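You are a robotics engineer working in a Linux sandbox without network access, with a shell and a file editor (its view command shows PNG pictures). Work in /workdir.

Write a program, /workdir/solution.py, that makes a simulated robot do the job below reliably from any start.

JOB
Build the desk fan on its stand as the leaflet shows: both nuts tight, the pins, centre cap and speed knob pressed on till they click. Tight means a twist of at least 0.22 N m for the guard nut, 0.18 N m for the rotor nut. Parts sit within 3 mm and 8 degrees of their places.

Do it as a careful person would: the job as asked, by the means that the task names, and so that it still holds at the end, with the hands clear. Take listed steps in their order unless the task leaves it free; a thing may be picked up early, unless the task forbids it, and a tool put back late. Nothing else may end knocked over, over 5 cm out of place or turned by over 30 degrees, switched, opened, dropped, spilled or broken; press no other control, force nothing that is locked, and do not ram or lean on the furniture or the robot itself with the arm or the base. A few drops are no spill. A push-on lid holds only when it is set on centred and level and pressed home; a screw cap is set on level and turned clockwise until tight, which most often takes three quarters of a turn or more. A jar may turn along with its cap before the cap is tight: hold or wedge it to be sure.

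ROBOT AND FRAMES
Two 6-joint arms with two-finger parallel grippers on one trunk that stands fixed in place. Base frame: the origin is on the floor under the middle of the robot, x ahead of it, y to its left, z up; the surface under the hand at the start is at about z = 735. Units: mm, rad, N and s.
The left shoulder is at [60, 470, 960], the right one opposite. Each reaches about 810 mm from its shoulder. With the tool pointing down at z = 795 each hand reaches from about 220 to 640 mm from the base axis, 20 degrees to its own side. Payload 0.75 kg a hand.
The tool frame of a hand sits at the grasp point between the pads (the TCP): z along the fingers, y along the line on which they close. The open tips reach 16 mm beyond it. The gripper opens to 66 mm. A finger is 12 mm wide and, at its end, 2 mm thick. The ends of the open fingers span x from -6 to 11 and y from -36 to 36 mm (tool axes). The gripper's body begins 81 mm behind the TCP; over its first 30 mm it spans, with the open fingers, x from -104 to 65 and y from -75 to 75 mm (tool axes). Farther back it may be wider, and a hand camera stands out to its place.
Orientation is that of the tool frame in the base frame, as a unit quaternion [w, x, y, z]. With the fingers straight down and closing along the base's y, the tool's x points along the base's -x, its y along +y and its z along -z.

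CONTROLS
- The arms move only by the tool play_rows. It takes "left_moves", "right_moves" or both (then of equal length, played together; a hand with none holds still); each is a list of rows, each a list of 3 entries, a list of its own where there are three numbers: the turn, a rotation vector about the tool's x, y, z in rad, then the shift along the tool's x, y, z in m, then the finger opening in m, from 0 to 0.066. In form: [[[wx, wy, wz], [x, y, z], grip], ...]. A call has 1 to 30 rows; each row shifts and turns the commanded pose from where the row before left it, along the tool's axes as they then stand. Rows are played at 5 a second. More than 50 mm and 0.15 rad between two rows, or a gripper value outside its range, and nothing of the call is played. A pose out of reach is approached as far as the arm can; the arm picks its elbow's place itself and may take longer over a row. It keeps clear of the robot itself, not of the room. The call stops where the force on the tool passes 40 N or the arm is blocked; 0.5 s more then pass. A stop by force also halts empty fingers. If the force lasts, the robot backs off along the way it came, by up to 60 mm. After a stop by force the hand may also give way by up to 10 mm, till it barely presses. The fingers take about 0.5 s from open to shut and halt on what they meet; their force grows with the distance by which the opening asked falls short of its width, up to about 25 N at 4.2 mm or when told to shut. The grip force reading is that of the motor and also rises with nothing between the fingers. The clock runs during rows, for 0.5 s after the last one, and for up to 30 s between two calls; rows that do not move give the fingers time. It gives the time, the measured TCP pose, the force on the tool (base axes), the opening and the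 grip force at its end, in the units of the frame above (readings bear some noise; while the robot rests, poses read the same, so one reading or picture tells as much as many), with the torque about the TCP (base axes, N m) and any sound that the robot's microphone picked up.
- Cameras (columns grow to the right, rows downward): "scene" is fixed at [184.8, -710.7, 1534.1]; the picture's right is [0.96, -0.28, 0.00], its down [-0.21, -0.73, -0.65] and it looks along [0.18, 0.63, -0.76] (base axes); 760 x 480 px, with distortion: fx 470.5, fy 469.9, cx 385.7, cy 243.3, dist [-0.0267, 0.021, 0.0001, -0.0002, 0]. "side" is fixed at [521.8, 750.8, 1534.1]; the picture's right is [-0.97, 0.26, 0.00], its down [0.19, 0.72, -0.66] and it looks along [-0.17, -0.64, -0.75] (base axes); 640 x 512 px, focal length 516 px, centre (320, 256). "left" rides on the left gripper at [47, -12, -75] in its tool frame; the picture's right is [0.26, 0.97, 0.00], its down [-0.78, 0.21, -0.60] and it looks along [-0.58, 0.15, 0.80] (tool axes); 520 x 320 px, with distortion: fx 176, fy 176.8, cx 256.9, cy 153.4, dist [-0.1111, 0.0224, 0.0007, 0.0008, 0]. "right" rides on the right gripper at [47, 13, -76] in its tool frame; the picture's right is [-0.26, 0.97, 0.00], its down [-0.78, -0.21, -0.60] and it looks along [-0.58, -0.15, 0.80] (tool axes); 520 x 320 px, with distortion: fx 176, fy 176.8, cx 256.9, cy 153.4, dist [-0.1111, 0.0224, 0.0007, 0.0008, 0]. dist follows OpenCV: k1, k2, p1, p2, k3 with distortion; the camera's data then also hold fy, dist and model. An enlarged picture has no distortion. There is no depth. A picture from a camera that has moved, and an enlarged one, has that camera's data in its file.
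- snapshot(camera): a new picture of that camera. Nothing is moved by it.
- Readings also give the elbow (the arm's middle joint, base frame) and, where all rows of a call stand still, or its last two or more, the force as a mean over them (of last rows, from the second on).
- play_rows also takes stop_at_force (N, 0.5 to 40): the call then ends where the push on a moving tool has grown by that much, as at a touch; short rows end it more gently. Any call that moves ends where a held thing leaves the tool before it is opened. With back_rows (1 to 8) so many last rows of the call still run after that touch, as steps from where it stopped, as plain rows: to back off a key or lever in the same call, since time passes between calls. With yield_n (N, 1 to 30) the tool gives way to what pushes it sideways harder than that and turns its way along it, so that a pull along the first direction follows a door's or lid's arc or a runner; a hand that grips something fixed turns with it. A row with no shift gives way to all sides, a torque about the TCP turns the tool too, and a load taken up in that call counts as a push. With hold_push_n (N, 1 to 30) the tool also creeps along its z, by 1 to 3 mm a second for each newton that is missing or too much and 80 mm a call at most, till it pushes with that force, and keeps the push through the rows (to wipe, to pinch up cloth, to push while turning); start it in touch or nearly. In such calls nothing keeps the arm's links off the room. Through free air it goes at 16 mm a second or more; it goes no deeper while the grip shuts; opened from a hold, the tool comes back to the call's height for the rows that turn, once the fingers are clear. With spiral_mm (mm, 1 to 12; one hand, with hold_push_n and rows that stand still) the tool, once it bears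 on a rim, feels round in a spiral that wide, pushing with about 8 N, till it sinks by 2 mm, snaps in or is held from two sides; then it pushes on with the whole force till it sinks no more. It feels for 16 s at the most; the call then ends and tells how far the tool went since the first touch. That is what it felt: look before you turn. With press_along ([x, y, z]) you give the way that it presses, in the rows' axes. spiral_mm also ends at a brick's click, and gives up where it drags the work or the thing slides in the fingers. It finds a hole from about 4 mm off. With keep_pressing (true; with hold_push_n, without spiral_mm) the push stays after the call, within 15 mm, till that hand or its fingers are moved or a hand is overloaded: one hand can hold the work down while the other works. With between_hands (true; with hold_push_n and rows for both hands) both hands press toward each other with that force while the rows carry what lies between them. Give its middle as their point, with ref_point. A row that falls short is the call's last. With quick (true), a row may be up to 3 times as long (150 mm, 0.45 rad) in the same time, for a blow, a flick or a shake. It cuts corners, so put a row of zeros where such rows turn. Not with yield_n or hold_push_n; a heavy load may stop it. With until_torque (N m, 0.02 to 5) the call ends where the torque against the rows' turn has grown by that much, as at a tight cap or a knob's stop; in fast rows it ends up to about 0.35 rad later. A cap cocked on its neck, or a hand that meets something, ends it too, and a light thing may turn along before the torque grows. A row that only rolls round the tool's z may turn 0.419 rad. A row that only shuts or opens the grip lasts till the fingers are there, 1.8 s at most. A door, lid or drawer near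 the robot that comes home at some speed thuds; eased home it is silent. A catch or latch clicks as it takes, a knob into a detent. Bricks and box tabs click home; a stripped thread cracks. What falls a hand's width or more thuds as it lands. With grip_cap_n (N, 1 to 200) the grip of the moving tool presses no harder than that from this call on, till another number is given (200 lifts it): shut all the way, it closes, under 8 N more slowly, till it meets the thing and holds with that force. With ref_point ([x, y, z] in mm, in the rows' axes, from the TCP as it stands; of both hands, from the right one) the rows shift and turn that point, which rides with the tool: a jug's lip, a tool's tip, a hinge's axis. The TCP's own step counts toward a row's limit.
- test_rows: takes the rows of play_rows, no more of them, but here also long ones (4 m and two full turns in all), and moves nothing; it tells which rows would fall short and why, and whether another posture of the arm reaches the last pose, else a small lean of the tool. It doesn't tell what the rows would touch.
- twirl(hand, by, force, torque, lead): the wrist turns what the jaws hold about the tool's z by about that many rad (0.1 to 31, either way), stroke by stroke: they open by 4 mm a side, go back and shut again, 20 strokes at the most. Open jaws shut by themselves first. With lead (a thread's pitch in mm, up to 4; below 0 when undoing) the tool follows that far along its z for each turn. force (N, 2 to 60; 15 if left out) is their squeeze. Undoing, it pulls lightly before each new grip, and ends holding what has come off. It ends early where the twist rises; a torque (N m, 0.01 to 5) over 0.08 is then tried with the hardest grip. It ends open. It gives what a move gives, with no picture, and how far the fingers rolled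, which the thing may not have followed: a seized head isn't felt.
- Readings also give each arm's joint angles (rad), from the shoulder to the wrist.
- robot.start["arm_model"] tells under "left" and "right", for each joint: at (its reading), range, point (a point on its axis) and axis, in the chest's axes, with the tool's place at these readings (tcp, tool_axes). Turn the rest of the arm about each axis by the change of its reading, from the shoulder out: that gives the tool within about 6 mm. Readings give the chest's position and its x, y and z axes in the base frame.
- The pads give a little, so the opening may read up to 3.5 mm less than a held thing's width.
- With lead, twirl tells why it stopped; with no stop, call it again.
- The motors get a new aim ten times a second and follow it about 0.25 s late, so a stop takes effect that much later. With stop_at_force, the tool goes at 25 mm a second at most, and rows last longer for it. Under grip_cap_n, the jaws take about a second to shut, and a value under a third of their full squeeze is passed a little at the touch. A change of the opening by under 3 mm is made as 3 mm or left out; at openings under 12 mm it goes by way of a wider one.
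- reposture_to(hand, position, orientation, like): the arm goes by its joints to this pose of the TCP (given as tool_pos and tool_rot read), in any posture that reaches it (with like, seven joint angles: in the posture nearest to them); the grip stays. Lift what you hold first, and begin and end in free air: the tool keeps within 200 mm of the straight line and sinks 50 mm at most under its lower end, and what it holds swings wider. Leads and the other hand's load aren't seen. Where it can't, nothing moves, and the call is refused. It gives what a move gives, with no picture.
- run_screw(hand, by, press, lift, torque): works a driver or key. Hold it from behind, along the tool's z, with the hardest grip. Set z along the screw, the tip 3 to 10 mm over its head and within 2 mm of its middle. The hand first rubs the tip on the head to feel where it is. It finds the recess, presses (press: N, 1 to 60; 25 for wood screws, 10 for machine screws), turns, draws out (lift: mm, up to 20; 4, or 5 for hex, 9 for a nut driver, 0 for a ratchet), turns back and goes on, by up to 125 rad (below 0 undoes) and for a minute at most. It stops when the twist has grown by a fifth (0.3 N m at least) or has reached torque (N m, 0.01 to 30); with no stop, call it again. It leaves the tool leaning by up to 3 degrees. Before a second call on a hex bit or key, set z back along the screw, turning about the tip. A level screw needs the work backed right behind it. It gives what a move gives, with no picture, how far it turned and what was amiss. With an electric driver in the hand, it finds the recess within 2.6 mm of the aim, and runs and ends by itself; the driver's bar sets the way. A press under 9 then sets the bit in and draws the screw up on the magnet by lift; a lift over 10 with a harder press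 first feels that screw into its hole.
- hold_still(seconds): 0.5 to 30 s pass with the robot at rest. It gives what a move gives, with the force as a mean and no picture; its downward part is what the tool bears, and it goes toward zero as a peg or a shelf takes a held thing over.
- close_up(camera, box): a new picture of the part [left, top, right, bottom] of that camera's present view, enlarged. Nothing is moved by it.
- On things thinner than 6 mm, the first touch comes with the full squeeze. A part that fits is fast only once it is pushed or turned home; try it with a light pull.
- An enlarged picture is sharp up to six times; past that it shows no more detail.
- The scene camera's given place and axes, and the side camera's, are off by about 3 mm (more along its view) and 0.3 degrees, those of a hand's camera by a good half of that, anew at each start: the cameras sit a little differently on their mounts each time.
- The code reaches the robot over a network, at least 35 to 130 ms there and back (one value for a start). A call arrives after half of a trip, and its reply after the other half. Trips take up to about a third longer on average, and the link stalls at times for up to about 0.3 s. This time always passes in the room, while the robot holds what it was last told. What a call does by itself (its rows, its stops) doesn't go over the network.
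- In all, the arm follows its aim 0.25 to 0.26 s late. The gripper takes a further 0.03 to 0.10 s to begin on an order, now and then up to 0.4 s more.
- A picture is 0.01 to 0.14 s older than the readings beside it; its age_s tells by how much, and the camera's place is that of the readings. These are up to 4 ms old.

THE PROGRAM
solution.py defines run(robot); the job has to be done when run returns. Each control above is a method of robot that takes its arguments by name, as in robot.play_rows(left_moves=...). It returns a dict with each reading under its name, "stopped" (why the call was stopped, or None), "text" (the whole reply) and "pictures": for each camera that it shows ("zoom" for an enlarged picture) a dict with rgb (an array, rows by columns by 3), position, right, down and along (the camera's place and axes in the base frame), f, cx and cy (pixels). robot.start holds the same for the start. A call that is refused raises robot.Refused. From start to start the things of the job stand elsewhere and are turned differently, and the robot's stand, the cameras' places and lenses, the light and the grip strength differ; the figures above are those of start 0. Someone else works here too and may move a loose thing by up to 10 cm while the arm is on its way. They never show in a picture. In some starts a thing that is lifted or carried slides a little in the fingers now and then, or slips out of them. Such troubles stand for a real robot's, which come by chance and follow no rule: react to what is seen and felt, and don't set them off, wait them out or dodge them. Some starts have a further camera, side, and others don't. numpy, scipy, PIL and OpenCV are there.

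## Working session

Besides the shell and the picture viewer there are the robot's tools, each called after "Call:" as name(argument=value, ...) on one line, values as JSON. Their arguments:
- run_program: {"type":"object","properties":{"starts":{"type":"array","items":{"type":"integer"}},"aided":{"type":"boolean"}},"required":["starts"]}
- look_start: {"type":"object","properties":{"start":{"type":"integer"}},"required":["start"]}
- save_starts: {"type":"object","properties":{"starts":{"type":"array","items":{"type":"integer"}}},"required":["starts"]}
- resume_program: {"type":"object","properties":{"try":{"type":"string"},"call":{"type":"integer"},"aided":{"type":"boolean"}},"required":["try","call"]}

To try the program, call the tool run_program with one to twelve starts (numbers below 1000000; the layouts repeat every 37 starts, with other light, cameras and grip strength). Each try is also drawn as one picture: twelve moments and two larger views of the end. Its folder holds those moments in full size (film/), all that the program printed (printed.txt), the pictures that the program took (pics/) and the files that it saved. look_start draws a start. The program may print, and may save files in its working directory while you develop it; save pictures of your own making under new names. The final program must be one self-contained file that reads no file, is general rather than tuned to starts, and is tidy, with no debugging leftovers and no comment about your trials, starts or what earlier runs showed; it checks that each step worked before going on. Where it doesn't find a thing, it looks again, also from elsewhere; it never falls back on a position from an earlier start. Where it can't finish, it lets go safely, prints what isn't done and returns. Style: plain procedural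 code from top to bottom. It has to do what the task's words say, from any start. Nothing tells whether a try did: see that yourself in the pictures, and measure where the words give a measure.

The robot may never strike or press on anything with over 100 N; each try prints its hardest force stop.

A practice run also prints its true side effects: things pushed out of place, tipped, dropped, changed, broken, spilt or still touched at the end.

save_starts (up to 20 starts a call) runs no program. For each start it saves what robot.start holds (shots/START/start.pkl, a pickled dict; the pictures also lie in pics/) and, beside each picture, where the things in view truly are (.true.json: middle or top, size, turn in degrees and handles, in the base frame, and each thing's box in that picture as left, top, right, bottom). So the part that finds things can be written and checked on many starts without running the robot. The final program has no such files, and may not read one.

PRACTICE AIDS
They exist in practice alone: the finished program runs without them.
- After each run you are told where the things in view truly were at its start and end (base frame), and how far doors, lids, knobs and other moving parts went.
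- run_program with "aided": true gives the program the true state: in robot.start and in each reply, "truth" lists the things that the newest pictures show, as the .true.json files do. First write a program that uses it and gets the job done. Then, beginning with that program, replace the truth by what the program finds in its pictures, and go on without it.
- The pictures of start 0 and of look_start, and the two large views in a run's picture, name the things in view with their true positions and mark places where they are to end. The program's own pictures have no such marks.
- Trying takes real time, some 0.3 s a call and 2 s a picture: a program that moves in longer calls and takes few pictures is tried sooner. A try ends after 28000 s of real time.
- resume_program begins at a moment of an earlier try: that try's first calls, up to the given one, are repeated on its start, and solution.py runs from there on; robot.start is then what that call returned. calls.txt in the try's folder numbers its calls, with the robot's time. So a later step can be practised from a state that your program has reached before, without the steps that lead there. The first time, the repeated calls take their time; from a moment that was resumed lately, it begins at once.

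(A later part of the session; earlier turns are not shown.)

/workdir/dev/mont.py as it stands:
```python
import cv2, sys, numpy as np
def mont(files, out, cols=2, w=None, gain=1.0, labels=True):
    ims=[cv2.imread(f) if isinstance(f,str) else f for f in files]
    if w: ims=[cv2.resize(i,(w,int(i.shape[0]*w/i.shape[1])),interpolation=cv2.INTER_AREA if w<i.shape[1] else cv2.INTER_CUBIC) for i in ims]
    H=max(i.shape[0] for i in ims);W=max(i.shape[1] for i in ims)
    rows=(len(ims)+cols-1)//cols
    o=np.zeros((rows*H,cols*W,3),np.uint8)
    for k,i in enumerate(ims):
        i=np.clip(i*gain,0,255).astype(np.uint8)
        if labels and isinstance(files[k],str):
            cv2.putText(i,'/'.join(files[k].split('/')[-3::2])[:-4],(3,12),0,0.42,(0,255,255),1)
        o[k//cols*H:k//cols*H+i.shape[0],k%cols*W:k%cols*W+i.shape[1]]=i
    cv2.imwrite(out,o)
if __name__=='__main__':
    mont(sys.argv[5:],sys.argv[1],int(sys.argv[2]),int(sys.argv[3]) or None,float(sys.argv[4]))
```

```bash
cd /workdir; cat dev/src/25_parts.py dev/src/30_fitting.py dev/lib.py dev/kin0.py
```

```text
# ---------------------------------------------------------------- the parts (mm; z is the fan's axis, 0 at the foot)

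def stand_shape():
    stand, vent, post = new_shape(), new_shape(), new_shape()
    arc = circle(34.1, 0, 16)
    corners = ((33.6, 30.6), (-33.6, 30.6), (-33.6, -100.6), (33.6, -100.6))
    foot = np.array([arc[(4 * k + i) % 16] + (x, y, 0) for k, (x, y) in enumerate(corners) for i in range(5)])
    add_block(stand, foot, (0, 0, 17.2), (0.5, 0, 1))
    add_disc(stand, 60, 93.7, 37.85, rims=(0, 1))
    add_block(stand, rectangle(-17.7, 17.7, -17.7, 17.7, 94.4), (0, 0, 3.3), (2, 2, 2))
    add_disc(stand, 97.7, 109.5, 16, rims=(0, 1), weight=2)
    add_disc(stand, 109.5, 118.7, 5.95, rims=(0, 0), weight=2)
    add_block(stand, rectangle(-4.2, 4.2, -4.2, 4.2, 118.7), (0, 0, 17.7), (1, 2, 1))
    add_disc(stand, 136.4, 166, 3.95, rims=(0, 0), weight=2)
    add_loop(stand, circle(3, 167, 24), 2)
    add_disc(stand, 19.2, 28.2, 2.95, y=-112.1, weight=3)
    add_loop(vent, rectangle(-1.55, 1.55, 71.5, 84.5, 38.2)[:, [2, 0, 1]])
    add_block(post, rectangle(40.7, 50.8, -13, 13, 19.2), (0, 0, 49.6), (0, 0.4, 0.4))
    add_loop(post, circle(9.3, 51.6, 24)[:, [2, 0, 1]] + (0, 0, 54.5))
    return joined((stand, np.eye(4)), (repeated(vent, 18, 10 * DEG), np.eye(4)), (repeated(post, 2), np.eye(4)))


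def guard_shape(centre, wire, lug_foot, lug_top):
    """The centre piece with 24 wires, each bent once, and four lugs."""
    spoke, lug = new_shape(), new_shape()
    for a, b in zip(wire, wire[1:]):
        add_tube(spoke, (a[0], 0, a[1]), (b[0], 0, b[1]), 1.06, weight=0.3)
    add_block(lug, rectangle(91, 109.55, -8.1, 8.1, lug_foot), (0, 0, lug_top - lug_foot - 1), (0, 0, 0))
    foot, top = (rectangle(91, 109.55, -8.1, 8.1, z) for z in (lug_foot, lug_top))
    add_edges(lug, np.r_[foot[:3], top[:3], foot[1:3]], np.r_[foot[1:], top[1:], top[1:3]], 3)
    for half, z in ((3.8, lug_top), (2.82, lug_top - 1)):
        add_loop(lug, rectangle(100 - half, 100 + half, -half, half, z), 2)
    return joined((centre, np.eye(4)), (repeated(spoke, 24, 7.5 * DEG), np.eye(4)),
                  (repeated(lug, 4, PI / 4), np.eye(4)))


def rear_guard_shape():
    shape = new_shape()
    add_disc(shape, 30.5, 44.5, 91.05, 86.9)
    add_tube(shape, (0, 0, 0), (0, 0, 3.5), 36.05, bore=23)
    add_loop(shape, circle(36.05, 3.5))
    add_loop(shape, rectangle(-18.5, 18.5, -18.5, 18.5, 3.5), 3)
    return guard_shape(shape, ((36, 2.55), (77.8, 9.55), (88.4, 30.5)), 36.5, 44.5)


def front_guard_shape():
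    shape = new_shape()
    add_disc(shape, 5, 17, 91.05, 86.9)
    add_disc(shape, 0.2, 5, 86, 83.4, rims=(0.5, 0), weight=0.5)
    add_loop(shape, circle(83.4, 5, 96), 0.5)
    add_disc(shape, 44.7, 60.5, 21.9, rims=(0.5, 1), weight=2)
    add_disc(shape, 60.5, 66.7, 4.85, weight=2)
    return guard_shape(shape, ((21.9, 47.9), (75.6, 38.2), (88.4, 17)), 5, 11)


def round_shape(r, height, bore=0.0, crown=None, shoulder=1.0):
    """A ring or a puck; crown is the radius and height of a bevelled top."""
    shape = new_shape()
    add_disc(shape, 0, height, r, bore, rims=(1, shoulder))
    if crown:
        add_tube(shape, (0, 0, height), (0, 0, crown[1]), r, crown[0], weight=0.5)
        add_loop(shape, circle(*crown), 1.3 - shoulder)
    return shape


def cover_shape():
    shape = round_shape(26.05, 15)
    add_loop(shape, circle(4.4, 15, 24), 2)
    return shape


def hub_shape():
    shape, slot = round_shape(26.05, 18, shoulder=0), new_shape()
    add_loop(shape, rectangle(-4.35, 4.35, -4.35, 4.35, 18), 2)
    half = np.array([[13.5, 6, 18], [20.5, 6, 18], [20.5, 2.4, 18], [25.95, 2.4, 18], [25.95, 2.4, 3.9]])
    line = np.r_[half[::-1] * (1, -1, 1), half]
    add_loop(slot, line, 1.5)
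    rim = circle(26.05, 18, 68)[1:17]
    add_edges(slot, rim[:-1], rim[1:], 1.5)
    return joined((shape, np.eye(4)), (repeated(slot, 4), np.eye(4)))


def blade_shape():
    """The root stands at the origin and the paddle points along x."""
    shape, paddle = new_shape(), new_shape()
    add_block(shape, rectangle(-3.2, 3.2, -5.55, 5.55, 0), (0, 0, 25.9), (2, 2, 2))
    add_block(shape, rectangle(3.2, 27.7, -1.77, 1.77, 0), (0, 0, 12.8), (0.5, 0.5, 1))
    outline = [(19.1, -17.5), (20.9, -19.9), (43.6, -27.4), (50.8, -25.8), (56.5, -19.7), (60.9, -12.4), (59.6, 6.8),
               (57.2, 11.9), (52.1, 15.5), (39.1, 17.4), (20.5, 7.3), (19.1, 5.2)]
    add_block(paddle, np.c_[outline, np.full(12, -0.56)], (0, 0, 1.12), (1, 0, 1))
    return joined((shape, np.eye(4)), (paddle, frame((0, 0, 11.1), rot((21.4 * DEG, 0, 0)))))


def pin_shape():
    """The origin is under the head and the shank points down."""
    shape = round_shape(6.45, 11.6)
    add_disc(shape, -11, 0, 2.15, rims=(0, 0))
    add_tube(shape, (0, 0, -13.5), (0, 0, -11), 0.95, 2.15)
    add_loop(shape, circle(0.95, -13.5, 12))
    return shape


SHAPES = {
    "stand": stand_shape(), "knob": round_shape(13.1, 14, crown=(11.8, 14.9), shoulder=0),
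    "rear guard": rear_guard_shape(), "guard nut": round_shape(25.05, 12, 16.45), "spacer": round_shape(10, 10, 6.45),
    "hub": hub_shape(), "blade": blade_shape(), "cover": cover_shape(),
    "rotor nut": round_shape(14.05, 15.5, crown=(8, 19.7)), "front guard": front_guard_shape(), "pin": pin_shape(),
    "cap": round_shape(19, 7.5, crown=(17.5, 10.3), shoulder=0.4)}


# ---------------------------------------------------------------- fitting a shape's edges to pictures

def view_of(picture, pose=None):
    """A picture with its camera's pose (x right, y down, z along the view)."""
    if pose is None:
        axes = np.array([picture["right"], picture["down"], picture["along"]], float).T
        pose = frame(picture["position"], Rotation.from_matrix(axes).as_matrix())
    return {"rgb": picture["rgb"], "pose": pose, "f": picture["f"], "dist": picture.get("dist"),
            "centre": np.array([picture["cx"], picture["cy"]]) - 0.5, "size": np.array(picture["rgb"].shape[1::-1])}


def project(view, points):
    c = apply(inv(view["pose"]), points)
    xy = c[..., :2] / np.maximum(c[..., 2:], 5.0)
    if view["dist"] is not None:
        r2 = np.minimum((xy ** 2).sum(-1, keepdims=True), 4.0)
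        xy = xy * (1 + view["dist"][0] * r2 + view["dist"][1] * r2 ** 2)
    return xy * view["f"] + view["centre"]


def in_view(view, uv, border=3):
    return ((uv > border) & (uv < view["size"] - 1 - border)).all(-1)


def rays(view, uv):
    xy = (np.asarray(uv, float) - view["centre"]) / view["f"]
    return np.concatenate([xy, np.ones_like(xy[..., :1])], -1) @ view["pose"][:3, :3].T


def on_level(view, uv, z):
    eye, d = view["pose"][:3, 3], rays(view, uv)
    return eye + d * (z - eye[2]) / d[..., 2:]


def gradients(view):
    """Colour gradients relative to the brightness around them, and the strength that mere grain reaches."""
    if "gx" not in view:
        image = cv2.GaussianBlur(view["rgb"].astype(np.float32), (0, 0), 0.9)
        level = 32 * (cv2.blur(cv2.blur(image, (15, 15)), (15, 15)).mean(2, keepdims=True) + 40)
        view["gx"] = cv2.Scharr(image, -1, 1, 0) / level
        view["gy"] = cv2.Scharr(image, -1, 0, 1) / level
        view["grain"] = max(float(np.percentile(norm(view["gx"][::3, ::3], axis=2), 40)), 0.003)
    return view["gx"], view["gy"], view["grain"]


def edge_distances(view):
    """For each of eight directions, every pixel's distance to the nearest edge of about that direction."""
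    if "distance" not in view:
        gx, gy, grain = gradients(view)
        xx, yy, xy = (gx * gx).sum(2), (gy * gy).sum(2), (gx * gy).sum(2)
        angle = 0.5 * np.arctan2(2 * xy, xx - yy)
        strength = np.minimum(np.sqrt(xx + yy) / grain, 300) * 100
        edges = cv2.Canny((strength * np.cos(angle)).astype(np.int16), (strength * np.sin(angle)).astype(np.int16),
                          330, 600, L2gradient=True) > 0
        view["distance"] = np.array([
            cv2.distanceTransform(np.uint8(~(edges & (abs(wrap(angle - k * PI / 8, PI)) < 0.36))), cv2.DIST_L2, 3)
            for k in range(8)])
    return view["distance"]


def sample(shape, X, view, screen=None, spacing=5.0, most=700):
    """Points on the shape's visible edges: place and direction in the shape's frame, and weight."""
    eye = apply(inv(X), view["pose"][:3, 3])
    edges = outline_from(shape, eye)
    a, b = project(view, apply(X, edges[:, :3])), project(view, apply(X, edges[:, 3:6]))
    near = ((np.maximum(a, b) > 0) & (np.minimum(a, b) < view["size"])).all(1) & (edges[:, 6] > 0)
    length = np.minimum(norm(a - b, axis=1), 800) * near * np.sqrt(edges[:, 6])
    total = np.cumsum(length)
    marks = np.arange(spacing / 2, total[-1], max(spacing, total[-1] / (3 * most)))
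    index = np.searchsorted(total, marks)
    share = (1 - (total[index] - marks) / length[index])[:, None]
    points = edges[index, :3] * (1 - share) + edges[index, 3:6] * share
    outer = apply(X, points)
    keep = np.flatnonzero(in_view(view, project(view, outer)) & (apply(inv(view["pose"]), outer)[:, 2] > 20))
    keep = keep[~hidden(shape, points[keep], eye)]
    if screen is not None:
        keep = keep[~hidden(screen, outer[keep], view["pose"][:3, 3], 0.3)]
    keep = keep[np.linspace(0, len(keep) - 1, min(most, len(keep))).astype(int)]
    index = index[keep]
    return {"P": points[keep], "D": unit(edges[index, 3:6] - edges[index, :3]), "w": np.sqrt(edges[index, 6]),
            "index": index, "share": share[keep]}


def imaged(marks, X, view):
    """Where the sampled points fall in the picture, their edges' normals, and how a nudge of X moves them."""
    points = apply(X, marks["P"])
    c = apply(inv(view["pose"]), points)
    depth = np.maximum(c[:, 2], 5.0)
    A = (np.eye(2, 3) - (c[:, :2] / depth[:, None])[:, :, None] * [0, 0, 1]) @ view["pose"][:3, :3].T
    A *= (view["f"] / depth)[:, None, None]
    tangent = unit(np.einsum("nij,nj->ni", A, marks["D"] @ X[:3, :3].T))
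    J = np.concatenate([A, np.cross((points - X[:3, 3])[:, None], A)], 2)
    return c[:, :2] / depth[:, None] * view["f"] + view["centre"], tangent[:, ::-1] * [1, -1], J


def nearest_edges(view, uv, normal, reach):
    """The offset of the likeliest edge along each normal, and how clear it is (0 to 1)."""
    gx, gy, grain = gradients(view)
    d = np.arange(-reach - 1, reach + 1.01, 0.5)
    slope = 0
    for aside in (-1.5, 0, 1.5):
        at = np.float32(uv[:, None] + d[:, None] * normal[:, None] + aside * (normal[:, ::-1] * [1, -1])[:, None])
        slope = slope + sum(cv2.remap(g, at, None, cv2.INTER_LINEAR) * normal[:, k, None, None]
                            for k, g in enumerate((gx, gy))) / 3
    g = cv2.GaussianBlur(norm(slope, axis=2), (3, 1), 0)
    before, here, after = g[:, :-2], g[:, 1:-1], g[:, 2:]
    clear = here ** 3 / (here ** 3 + (3.5 * grain) ** 3) * ((here >= before) & (here > after))
    k = (clear * here ** 0.3 * np.exp(-(d[1:-1] / reach) ** 2 * 1.5)).argmax(1)
    n = np.arange(len(uv))
    bend = np.minimum(before[n, k] - 2 * here[n, k] + after[n, k], -1e-9)
    return d[1:-1][k] + np.clip(0.25 * (before[n, k] - after[n, k]) / bend, -0.5, 0.5), clear[n, k]


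def search(shape, X, cov, views, screen=None, tries=1500):
    """The pose near X, within cov, whose edges lie closest to edges in the pictures."""
    random = np.random.default_rng(0)
    seen = [(view, sample(shape, X, view, screen, 4.0, 260 // len(views))) for view in views]
    seen = [(view, marks) for view, marks in seen if len(marks["w"]) > 3]
    if not seen:
        return X
    root = np.linalg.cholesky(cov + 1e-12 * np.eye(6))
    best, cloud = np.zeros(6), np.eye(6)
    for turn in range(6):
        z = best + random.standard_normal((tries * (3 if turn == 0 else 1), 6)) @ np.linalg.cholesky(cloud).T
        z[0] = best
        Y = nudged(X, root @ best)
        score, weight = 0, 0
        for view, marks in seen:
            uv, normal, J = imaged(marks, Y, view)
            shift = np.float32(J @ root).reshape(-1, 6) @ np.float32(z - best).T
            blur = np.clip(0.22 * np.sqrt((shift[:, :100] ** 2).mean()), 1.3, 9.0)
            u = np.clip(np.float32(uv[:, :1] + 0.5) + shift[0::2], 0, view["size"][0] - 1).astype(np.int32)
            v = np.clip(np.float32(uv[:, 1:] + 0.5) + shift[1::2], 0, view["size"][1] - 1).astype(np.int32)
            way = np.round(np.arctan2(normal[:, 1], normal[:, 0]) * 8 / PI).astype(int) % 8
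            distance = edge_distances(view)[way[:, None], v, u]
            score = score + marks["w"] @ (1 / (1 + (distance / blur) ** 2))
            weight += marks["w"].sum()
        order = np.argsort(0.002 * (z ** 2).sum(1) - score / weight)
        best = z[order[0]]
        away = z[order[:40]] - best
        cloud = 0.6 * away.T @ away / 40 + 0.04 * cloud
    return nudged(X, root @ best)


def refine(shape, X, prior, cov, views, screen=None, reaches=(5, 4, 3, 2.5, 2.5, 2.5)):
    """Least squares on the edge offsets. Gives the pose, its covariance and the share of the edges found."""
    stiffness = np.linalg.inv(cov + 1e-12 * np.eye(6))
    H, found, count = stiffness, 0.0, 0.0
    for turn, reach in enumerate(reaches):
        if turn in (0, 3):
            seen = [(view, sample(shape, X, view, screen)) for view in views]
        H, pull, found, count = stiffness.copy(), stiffness @ gap(X, prior), 0.0, 0.0
        for view, marks in seen:
            if len(marks["w"]):
                uv, normal, J = imaged(marks, X, view)
                J = np.einsum("ni,nij->nj", normal, J)
                offset, clear = nearest_edges(view, uv, normal, reach)
                w = marks["w"] * clear / (1 + (offset / (0.3 * reach)) ** 2) ** 2
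                H += (J.T * w) @ J / EDGE_NOISE ** 2
                pull += (J.T * w) @ offset / EDGE_NOISE ** 2
                found += marks["w"] @ (clear * (abs(offset) < 1.3))
                count += marks["w"].sum()
        X = nudged(X, np.linalg.solve(H, pull))
    return {"pose": X, "cov": np.linalg.inv(H), "match": found / max(count, 10.0), "count": count}


def fit(shape, X, cov, views, screen=None):
    """The better of the fits begun at X and at what a wide search finds."""
    fits = [refine(shape, Y, X, cov, views, screen) for Y in (X, search(shape, X, cov, views, screen))]
    return max(fits, key=lambda f: f["match"])


import glob as _g, sys as _s
_s.path.insert(0,'/workdir/dev')
for _f in sorted(_g.glob('/workdir/dev/src/*.py')): exec(compile(open(_f).read(),_f,'exec'))
import pickle, json, time
from mont import mont
np.set_printoptions(precision=2,suppress=True,linewidth=200)
def draw(view, items, screen=None, scale=1, gain=1.2, text=None):
    im=np.clip(view['rgb'][:,:,::-1]*gain,0,255).astype(np.uint8)
    if scale!=1: im=cv2.resize(im,None,fx=scale,fy=scale,interpolation=cv2.INTER_CUBIC)
    im=np.ascontiguousarray(im)
    for k,(shape,X) in enumerate(items):
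        m=sample(shape,X,view,screen,4.0,1500)
        if not len(m['w']): continue
        uv,n,J=imaged(m,X,view);off,cl=nearest_edges(view,uv,n,2.5)
        for p,ok in zip((uv+0.5)*scale-0.5,(cl>0.5)&(abs(off)<1.3)):
            cv2.circle(im,tuple(int(v) for v in np.round(p*16)),10,((0,255,0),(255,255,0),(0,255,255))[k%3] if ok else (0,0,255),-1,cv2.LINE_AA,4)
    if text: cv2.putText(im,text,(3,14),0,0.45,(0,255,255),1)
    return im
import numpy as np, time, pickle, cv2
from scipy.spatial.transform import Rotation as Ro
np.set_printoptions(precision=2,suppress=True,linewidth=200)
SG={'left':-1,'right':1}; SH={'left':np.array([60,470,960.]),'right':np.array([60,-470,960.])}
L1,L2,L3,A0=305.94,300.,200.,np.arctan2(60,300)
LO=np.array([-3.05,-1.81,0.25,-3.05,-1.83,-3.05]);HI=np.array([3.05,1.22,3.1,3.05,2.19,3.05])
def Rz(a): c,s=np.cos(a),np.sin(a); return np.array([[c,-s,0],[s,c,0],[0,0,1]])
def Ry(a): c,s=np.cos(a),np.sin(a); return np.array([[c,0,s],[0,1,0],[-s,0,c]])
def fk(h,q):
    s=SG[h];B=Rz(s*q[0]);F=B@Ry(q[1]+q[2]);R=F@Rz(s*q[3])@Ry(q[4])@Rz(s*q[5])
    T=np.eye(4);T[:3,:3]=R;T[:3,3]=SH[h]+L1*(B@Ry(q[1]+A0))[:,2]+L2*F[:,2]+L3*R[:,2];return T
def ik(h,T):
    s=SG[h];w=T[:3,3]-L3*T[:3,2]-SH[h];d=np.linalg.norm(w);c=(d*d-L1*L1-L2*L2)/(2*L1*L2)
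    if abs(c)>1: return None
    e=np.arccos(c);az=np.arctan2(w[1],w[0]);up=np.arctan2(np.hypot(w[0],w[1]),w[2])-np.arctan2(L2*np.sin(e),L1+L2*c)
    M=(Rz(az)@Ry(up+e)).T@T[:3,:3]
    q=np.array([s*az,up-A0,e+A0,s*np.arctan2(M[1,2],M[0,2]),np.arccos(M[2,2]),s*np.arctan2(M[2,1],-M[2,0])])
    return q if (q>LO).all() and (q<HI).all() else None
def pose(r,h):
    q=r[h+'_tool_rot']; T=np.eye(4); T[:3,:3]=Ro.from_quat([q[1],q[2],q[3],q[0]]).as_matrix(); T[:3,3]=r[h+'_tool_pos']; return T
def joints(r,h): return np.delete(np.array(r[h+'_joint angles']),2)
def down(p,yaw=0,tilt=0):
    T=np.eye(4); T[:3,:3]=Ro.from_euler('ZY',[yaw,180-tilt],degrees=True).as_matrix(); T[:3,3]=p; return T
def row(A,B,g):
    D=np.linalg.inv(A)@B
    return [list(Ro.from_matrix(D[:3,:3]).as_rotvec()),list(D[:3,3]/1000),g]
def line(A,B,step=30,rot=0.12):
    w=Ro.from_matrix(A[:3,:3].T@B[:3,:3]).as_rotvec();d=B[:3,3]-A[:3,3]
    n=int(max(1,np.ceil(np.linalg.norm(d)/step),np.ceil(np.linalg.norm(w)/rot)));out=[]
    for i in range(1,n+1):
        T=np.eye(4);T[:3,:3]=A[:3,:3]@Ro.from_rotvec(w*i/n).as_matrix();T[:3,3]=A[:3,3]+d*i/n;out.append(T)
    return out
def jline(h,A,B):
    a,b=ik(h,A),ik(h,B);n=1
    while True:
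        P=[A]+[fk(h,a+(b-a)*i/n) for i in range(1,n)]+[B]
        rr=[row(P[i],P[i+1],0) for i in range(n)]
        if max(np.linalg.norm(r[0]) for r in rr)<0.14 and max(np.linalg.norm(r[1]) for r in rr)<0.04: return P[1:]
        n+=1
def proj(p,X):
    R=np.array([p['right'],p['down'],p['along']]); c=(np.asarray(X,float)-p['position'])@R.T
    x=c[...,0]/c[...,2];y=c[...,1]/c[...,2]
    if 'dist' in p:
        k1,k2,p1,p2,k3=p['dist'];r2=x*x+y*y;s=1+k1*r2+k2*r2*r2+k3*r2**3
        x,y=x*s+2*p1*x*y+p2*(r2+2*x*x),y*s+p1*(r2+2*y*y)+2*p2*x*y
    return np.stack([p['f']*x+p['cx'],p.get('fy',p['f'])*y+p['cy']],-1)
```

```bash
cd /workdir; cat solution.py; cat dev/finger.py; cat dev/common.py; cat dev/mont.py; cat dev/top.py; ls runs; ls shots/0 shots/0/pics; cat shots/0/pics/*scene.true.json | head -80
```

```text
import numpy as np, time, pickle, cv2
from scipy.spatial.transform import Rotation as Ro
np.set_printoptions(precision=2,suppress=True,linewidth=200)
SG={'left':-1,'right':1}; SH={'left':np.array([60,470,960.]),'right':np.array([60,-470,960.])}
L1,L2,L3,A0=305.94,300.,200.,np.arctan2(60,300)
LO=np.array([-3.05,-1.81,0.25,-3.05,-1.83,-3.05]);HI=np.array([3.05,1.22,3.1,3.05,2.19,3.05])
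def Rz(a): c,s=np.cos(a),np.sin(a); return np.array([[c,-s,0],[s,c,0],[0,0,1]])
def Ry(a): c,s=np.cos(a),np.sin(a); return np.array([[c,0,s],[0,1,0],[-s,0,c]])
def fk(h,q):
    s=SG[h];B=Rz(s*q[0]);F=B@Ry(q[1]+q[2]);R=F@Rz(s*q[3])@Ry(q[4])@Rz(s*q[5])
    T=np.eye(4);T[:3,:3]=R;T[:3,3]=SH[h]+L1*(B@Ry(q[1]+A0))[:,2]+L2*F[:,2]+L3*R[:,2];return T
def ik(h,T):
    s=SG[h];w=T[:3,3]-L3*T[:3,2]-SH[h];d=np.linalg.norm(w);c=(d*d-L1*L1-L2*L2)/(2*L1*L2)
    if abs(c)>1: return None
    e=np.arccos(c);az=np.arctan2(w[1],w[0]);up=np.arctan2(np.hypot(w[0],w[1]),w[2])-np.arctan2(L2*np.sin(e),L1+L2*c)
    M=(Rz(az)@Ry(up+e)).T@T[:3,:3]
    q=np.array([s*az,up-A0,e+A0,s*np.arctan2(M[1,2],M[0,2]),np.arccos(M[2,2]),s*np.arctan2(M[2,1],-M[2,0])])
    return q if (q>LO).all() and (q<HI).all() else None
def pose(r,h):
    q=r[h+'_tool_rot']; T=np.eye(4); T[:3,:3]=Ro.from_quat([q[1],q[2],q[3],q[0]]).as_matrix(); T[:3,3]=r[h+'_tool_pos']; return T
def joints(r,h): return np.delete(np.array(r[h+'_joint angles']),2)
def down(p,yaw=0,tilt=0):
    T=np.eye(4); T[:3,:3]=Ro.from_euler('ZY',[yaw,180-tilt],degrees=True).as_matrix(); T[:3,3]=p; return T
def row(A,B,g):
    D=np.linalg.inv(A)@B
    return [list(Ro.from_matrix(D[:3,:3]).as_rotvec()),list(D[:3,3]/1000),g]
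def line(A,B,step=30,rot=0.12):
    w=Ro.from_matrix(A[:3,:3].T@B[:3,:3]).as_rotvec();d=B[:3,3]-A[:3,3]
    n=int(max(1,np.ceil(np.linalg.norm(d)/step),np.ceil(np.linalg.norm(w)/rot)));out=[]
    for i in range(1,n+1):
        T=np.eye(4);T[:3,:3]=A[:3,:3]@Ro.from_rotvec(w*i/n).as_matrix();T[:3,3]=A[:3,3]+d*i/n;out.append(T)
    return out
def jline(h,A,B):
    a,b=ik(h,A),ik(h,B);n=1
    while True:
        P=[A]+[fk(h,a+(b-a)*i/n) for i in range(1,n)]+[B]
        rr=[row(P[i],P[i+1],0) for i in range(n)]
        if max(np.linalg.norm(r[0]) for r in rr)<0.14 and max(np.linalg.norm(r[1]) for r in rr)<0.04: return P[1:]
        n+=1
def proj(p,X):
    R=np.array([p['right'],p['down'],p['along']]); c=(np.asarray(X,float)-p['position'])@R.T
    x=c[...,0]/c[...,2];y=c[...,1]/c[...,2]
    if 'dist' in p:
        k1,k2,p1,p2,k3=p['dist'];r2=x*x+y*y;s=1+k1*r2+k2*r2*r2+k3*r2**3
        x,y=x*s+2*p1*x*y+p2*(r2+2*x*x),y*s+p1*(r2+2*y*y)+2*p2*x*y
    return np.stack([p['f']*x+p['cx'],p.get('fy',p['f'])*y+p['cy']],-1)
def run(robot):
    r=robot.start; TR=r['truth']
    C={h:pose(r,h) for h in SG}; last={}
    data=[];t0=time.time()
    def play(h,P,g=0.066):
        P=[C[h]]+P+[P[-1]];rr=[row(P[i],P[i+1],g) for i in range(len(P)-1)]
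        for i in range(0,len(rr),30): r=robot.play_rows(**{h+'_moves':rr[i:i+30]})
        C[h]=P[-1].copy();last[h]=r
        if r['stopped']: print(r['stopped'])
    def zoom(cam,pic,c,size,margin):
        X=np.array([[x,y,z] for x in (-1,1) for y in (-1,1) for z in (-1,1)])*np.array(size)/2+c
        uv=proj(pic,X);H,W=pic['rgb'].shape[:2];a=np.clip(uv.min(0)-margin,0,[W,H]);b=np.clip(uv.max(0)+margin,0,[W,H])
        m=(a+b)/2;hw=np.maximum((b-a)/2,np.array([W,H])/12);m=np.clip(m,hw,[W,H]-hw)
        return robot.close_up(camera=cam,box=[int(v) for v in (*(m-hw),*(m+hw))])['pictures']['zoom']
    park={'left':down([200,620,1000],40),'right':down([200,-620,1000],-40)}
    for h in SG: play(h,jline(h,C[h],park[h]))
    for cam in ('scene','side'):
        pic=robot.snapshot(camera=cam)['pictures'][cam]
        for t in TR:
            big=t['size'][0]>100
            for o in ([(-45,-45,0),(45,45,0),(-45,45,0),(45,-45,0),(0,0,40)] if big else [(0,0,0)]):
                data.append(dict(cam=cam,t=t,pic=zoom(cam,pic,np.array(t['centre'])+o,[20,20,20],0)))
    t=TR[0];y=np.radians(t['yaw']);c=np.array(t['centre'])+[-35*np.sin(y),35*np.cos(y),0];c[2]=850
    h='left';az=np.degrees(np.arctan2(*(c-SH[h])[1::-1]))
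    play(h,jline(h,C[h],down([330,150,980],az)))
    for dy,tilt in ((-100,-15),(-50,-15),(0,0),(50,-15),(100,-20),(150,-25)):
        T=down(c+[0,0,90],az+dy,tilt);T[:3,3]+=T[:3,0]*10
        if ik(h,T) is None: continue
        play(h,jline(h,C[h],T))
        pic=robot.snapshot(camera=h)['pictures'][h]
        for size in ([60,60,80],[150,150,100]):
            data.append(dict(cam=h,t=t,pic=zoom(h,pic,c,size,8),full=pic,q=joints(last[h],h),T=pose(last[h],h),C=C[h]))
    pic=robot.snapshot(camera='scene')['pictures']['scene']
    p=np.array([330,250,930.]);d=pic['position']-p;a=np.degrees(np.arctan2(d[1],d[0]));G=[]
    for yaw,g in ((a,0.066),(a+90,0.066),(a+90,0.0),(a,0.0)):
        T=down(p,(yaw+90+30)%180-90-30)
        play(h,jline(h,C[h],T)+[T]*3,g)
        G.append(dict(T=pose(last[h],h),g=last[h]['left_grip_width'],pics=[zoom('scene',pic,p+[0,0,z],[s,s,s],0) for z,s in ((20,20),(90,200))]+[zoom('side',robot.snapshot(camera='side')['pictures']['side'],p+[0,0,20],[20,20,20],0)],own=robot.snapshot(camera=h)['pictures'][h]))
    pickle.dump(data,open('views.pkl','wb'));pickle.dump(G,open('grip.pkl','wb'));print(t0,time.time())
from lib import *
from common import start
from scipy.optimize import least_squares
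def tool(r,h):
    q=r[h+'_tool_rot'];return frame(r[h+'_tool_pos'],Rotation.from_quat([*q[1:],q[0]]).as_matrix())
V=[]
for s in range(20):
    st=start(s)
    for h in ('left','right'):
        p=st['pictures'][h];v=view_of(p);M=inv(tool(st,h))@v['pose']
        if s<3: print(h,M[:3,3],M[:3,:3].T.ravel().round(3))
        K=np.array([[p['f'],0,p['cx']-.5],[0,p['fy'],p['cy']-.5],[0,0,1]]);K2=np.array([[300,0,259.5],[0,300,159.5],[0,0,1.]])
        im=cv2.undistort(p['rgb'],K,p['dist'],None,K2)
        V.append((view_of(dict(rgb=im,f=300,cx=260,cy=160),M),st[h+'_grip_width']))
def model(p,g):
    s=new_shape();P=np.array(p).reshape(-1,3)+[0,g/2,0]
    for sg in (1,-1):
        Q=P*[1,sg,1];add_edges(s,Q[:-1],Q[1:])
    return s
p=np.array([16,19,-20, 7.5,1,15.5, -2.5,0,15.5, -20,3,-25.]);p0=p.copy()
F=[np.eye(4) for v in V];cov=spread(1.7,0.17)
for it,reach in enumerate((12,9,6,4,3,3,3)):
    n=len(p);H=np.eye(n)/9;g=(p0-p)/9;H[2,2]=H[11,11]=1e4;ms=[]
    for j,(v,w) in enumerate(V):
        s=model(p,w);r=refine(s,F[j],np.eye(4),cov,[v],reaches=(reach,reach*.7,3));X=F[j]=r['pose'];ms.append(r['match'])
        m=sample(s,X,v);uv,nn,J=imaged(m,X,v);J=np.einsum('ni,nij->nj',nn,J);off,cl=nearest_edges(v,uv,nn,reach);K=[]
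        for k in range(n):
            e=model(p+np.eye(n)[k],w)['edges'][m['index']];P=e[:,:3]*(1-m['share'])+e[:,3:6]*m['share'];K.append(((P-m['P'])*J[:,:3]).sum(1))
        K=np.array(K).T;ww=cl/(1+(off/(.5*reach))**2)**2;st=np.linalg.inv(cov);A=(J.T*ww)@J+st;B=(J.T*ww)@K;b=(J.T*ww)@off+st@gap(X,np.eye(4))
        H+=(K.T*ww)@K-B.T@np.linalg.solve(A,B);g+=(K.T*ww)@off-B.T@np.linalg.solve(A,b)
    p=p+np.linalg.solve(H,g)
print(p.reshape(-1,3),np.percentile(ms,[10,50,90]));d=np.array([X[:3,3] for X in F]);print(d.mean(0),d.std(0))
mont([draw(V[j][0],[(model(p,V[j][1]),F[j])],gain=2) for j in (0,1,7)],'/workdir/view/a.png',3)
import pickle, json, glob, numpy as np, cv2
def start(s): return pickle.load(open(f'/workdir/shots/{s}/start.pkl','rb'))
def truth(s):
    th={}
    for f in glob.glob(f'/workdir/shots/{s}/pics/*.true.json'):
        for t in json.load(open(f))['things']: th[(t['name'],tuple(t['centre']))]=t
    return list(th.values())
def loadpic(p):
    d=json.load(open(p[:-3]+'json')); d['rgb']=cv2.imread(p)[:,:,::-1].copy(); return d
def proj(p,X):
    R=np.array([p['right'],p['down'],p['along']]); c=(np.asarray(X,float)-p['position'])@R.T
    x=c[...,0]/c[...,2];y=c[...,1]/c[...,2]
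    if 'dist' in p:
        k1,k2,p1,p2,k3=p['dist'];r2=x*x+y*y;s=1+k1*r2+k2*r2*r2+k3*r2**3
        x,y=x*s+2*p1*x*y+p2*(r2+2*x*x),y*s+p1*(r2+2*y*y)+2*p2*x*y
    return np.stack([p['f']*x+p['cx'],p.get('fy',p['f'])*y+p['cy']],-1)
import cv2, sys, numpy as np
def mont(files, out, cols=2, w=None, gain=1.0, labels=True):
    ims=[cv2.imread(f) if isinstance(f,str) else f for f in files]
    if w: ims=[cv2.resize(i,(w,int(i.shape[0]*w/i.shape[1])),interpolation=cv2.INTER_AREA if w<i.shape[1] else cv2.INTER_CUBIC) for i in ims]
    H=max(i.shape[0] for i in ims);W=max(i.shape[1] for i in ims)
    rows=(len(ims)+cols-1)//cols
    o=np.zeros((rows*H,cols*W,3),np.uint8)
    for k,i in enumerate(ims):
        i=np.clip(i*gain,0,255).astype(np.uint8)
        if labels and isinstance(files[k],str):
            cv2.putText(i,'/'.join(files[k].split('/')[-3::2])[:-4],(3,12),0,0.42,(0,255,255),1)
        o[k//cols*H:k//cols*H+i.shape[0],k%cols*W:k%cols*W+i.shape[1]]=i
    cv2.imwrite(out,o)
if __name__=='__main__':
    mont(sys.argv[5:],sys.argv[1],int(sys.argv[2]),int(sys.argv[3]) or None,float(sys.argv[4]))
import sys; sys.path.insert(0,'/workdir/dev')
from common import *
from mont import mont
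ims=[]
sc=2.2
for s in map(int,sys.argv[2:]):
    st=start(s);p=st['pictures']['scene']
    ys=np.arange(700,-700,-sc);xs=np.arange(900,0,-sc)
    G=np.stack(list(np.meshgrid(xs,ys,indexing='ij'))+[np.full((len(xs),len(ys)),738)],-1)
    def top(p):
        uv=proj(p,G).astype(np.float32); return cv2.remap(p['rgb'][:,:,::-1],uv[...,0],uv[...,1],cv2.INTER_LINEAR)
    im=top(p)
    im=np.clip(im*1.3,0,255).astype(np.uint8)
    P=lambda x,y:(int((700-y)/sc),int((900-x)/sc))
    for y in (470,-470):
        cv2.circle(im,P(60,y),int(600/sc),(0,255,255),1);cv2.circle(im,P(60,y),int(740/sc),(0,120,255),1)
    for t in truth(s): cv2.circle(im,P(*t['centre'][:2]),3,(255,0,255),-1)
    cv2.putText(im,str(s),(5,25),0,0.9,(0,255,0),2)
    ims.append(im)
mont(ims,sys.argv[1],3)
002_start0
003_start0
004_start0
005_start0
006_start0
007_start13
007_start4
007_start5
shots/0:
pics
start.pkl

shots/0/pics:
000_left.json
000_left.png
000_left.true.json
000_right.json
000_right.png
000_right.true.json
000_scene.json
000_scene.png
000_scene.true.json
000_side.json
000_side.png
000_side.true.json
{"time_s": 0.0, "things": [{"name": "fan stand", "centre": [450.0, 25.0, 818.0], "size": [136.0, 200.0, 167.0], "yaw": -94.0, "tilt": 0, "foot_top_z": [735.0, 902.0], "box": [364, 155, 454, 238]}, {"name": "rear guard", "centre": [512.0, 266.0, 757.0], "size": [182.0, 182.0, 45.0], "yaw": -5.0, "tilt": 0, "foot_top_z": [735.0, 779.0], "box": [376, 114, 441, 164]}, {"name": "brass spacer", "centre": [333.0, 172.0, 740.0], "size": [20.0, 20.0, 10.0], "yaw": -119.0, "tilt": 0, "foot_top_z": [735.0, 745.0], "box": [342, 178, 350, 186]}, {"name": "rotor hub", "centre": [255.0, 195.0, 744.0], "size": [52.0, 52.0, 18.0], "yaw": -121.0, "tilt": 0, "foot_top_z": [735.0, 753.0], "box": [309, 171, 325, 190]},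 {"name": "fan blade", "centre": [299.0, -197.0, 748.0], "size": [64.0, 42.0, 26.0], "yaw": 170.0, "tilt": 0, "foot_top_z": [735.0, 761.0], "box": [354, 294, 387, 308]}, {"name": "fan blade", "centre": [242.0, -32.0, 748.0], "size": [64.0, 42.0, 26.0], "yaw": 174.0, "tilt": 0, "foot_top_z": [735.0, 761.0], "box": [312, 240, 341, 253]}, {"name": "fan blade", "centre": [267.0, -298.0, 748.0], "size": [64.0, 42.0, 26.0], "yaw": 94.0, "tilt": 0, "foot_top_z": [735.0, 761.0], "box": [354, 334, 376, 367]}, {"name": "fan blade", "centre": [345.0, -300.0, 748.0], "size": [64.0, 42.0, 26.0], "yaw": -135.0, "tilt": 0, "foot_top_z": [735.0, 761.0], "box": [393, 322, 421, 354]}, {"name": "hub cover", "centre": [338.0, 239.0, 742.0], "size": [52.0, 52.0, 15.0], "yaw": 80.0, "tilt": 0, "foot_top_z": [735.0, 750.0], "box": [332, 155, 352, 173]}, {"name": "front guard", "centre": [502.0, -240.0, 768.0], "size": [182.0, 182.0, 67.0], "yaw": 81.0, "tilt": 0, "foot_top_z": [735.0, 802.0], "box": [427, 256, 524, 336]}, {"name": "guard nut", "centre": [270.0, 80.0, 741.0], "size": [50.0, 50.0, 12.0], "yaw": -67.0, "tilt": 0, "foot_top_z": [735.0, 747.0], "box": [318, 201, 340, 220]}, {"name": "rotor nut", "centre": [401.0, 478.0, 745.0], "size": [28.0, 28.0, 21.0], "yaw": -86.0, "tilt": 0, "foot_top_z": [735.0, 756.0], "box": [340, 105, 348, 114]}, {"name": "guard pin", "centre": [356.0, -120.0, 742.0], "size": [13.0, 13.0, 26.0], "yaw": -12.0, "tilt": 91, "foot_top_z": [735.0, 748.0], "box": [382, 264, 393, 270]}, {"name": "guard pin", "centre": [294.0, -439.0, 742.0], "size": [13.0, 13.0, 26.0], "yaw": -80.0, "tilt": 91, "foot_top_z": [735.0, 748.0], "box": [400, 411, 411, 426]}, {"name": "guard pin", "centre": [223.0, -367.0, 742.0], "size": [13.0, 13.0, 26.0], "yaw": -114.0, "tilt": 91,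 "foot_top_z": [735.0, 748.0], "box": [349, 383, 357, 398]}, {"name": "guard pin", "centre": [453.0, -434.0, 742.0], "size": [13.0, 13.0, 26.0], "yaw": -142.0, "tilt": 91, "foot_top_z": [735.0, 748.0], "box": [483, 384, 494, 398]}]}
```

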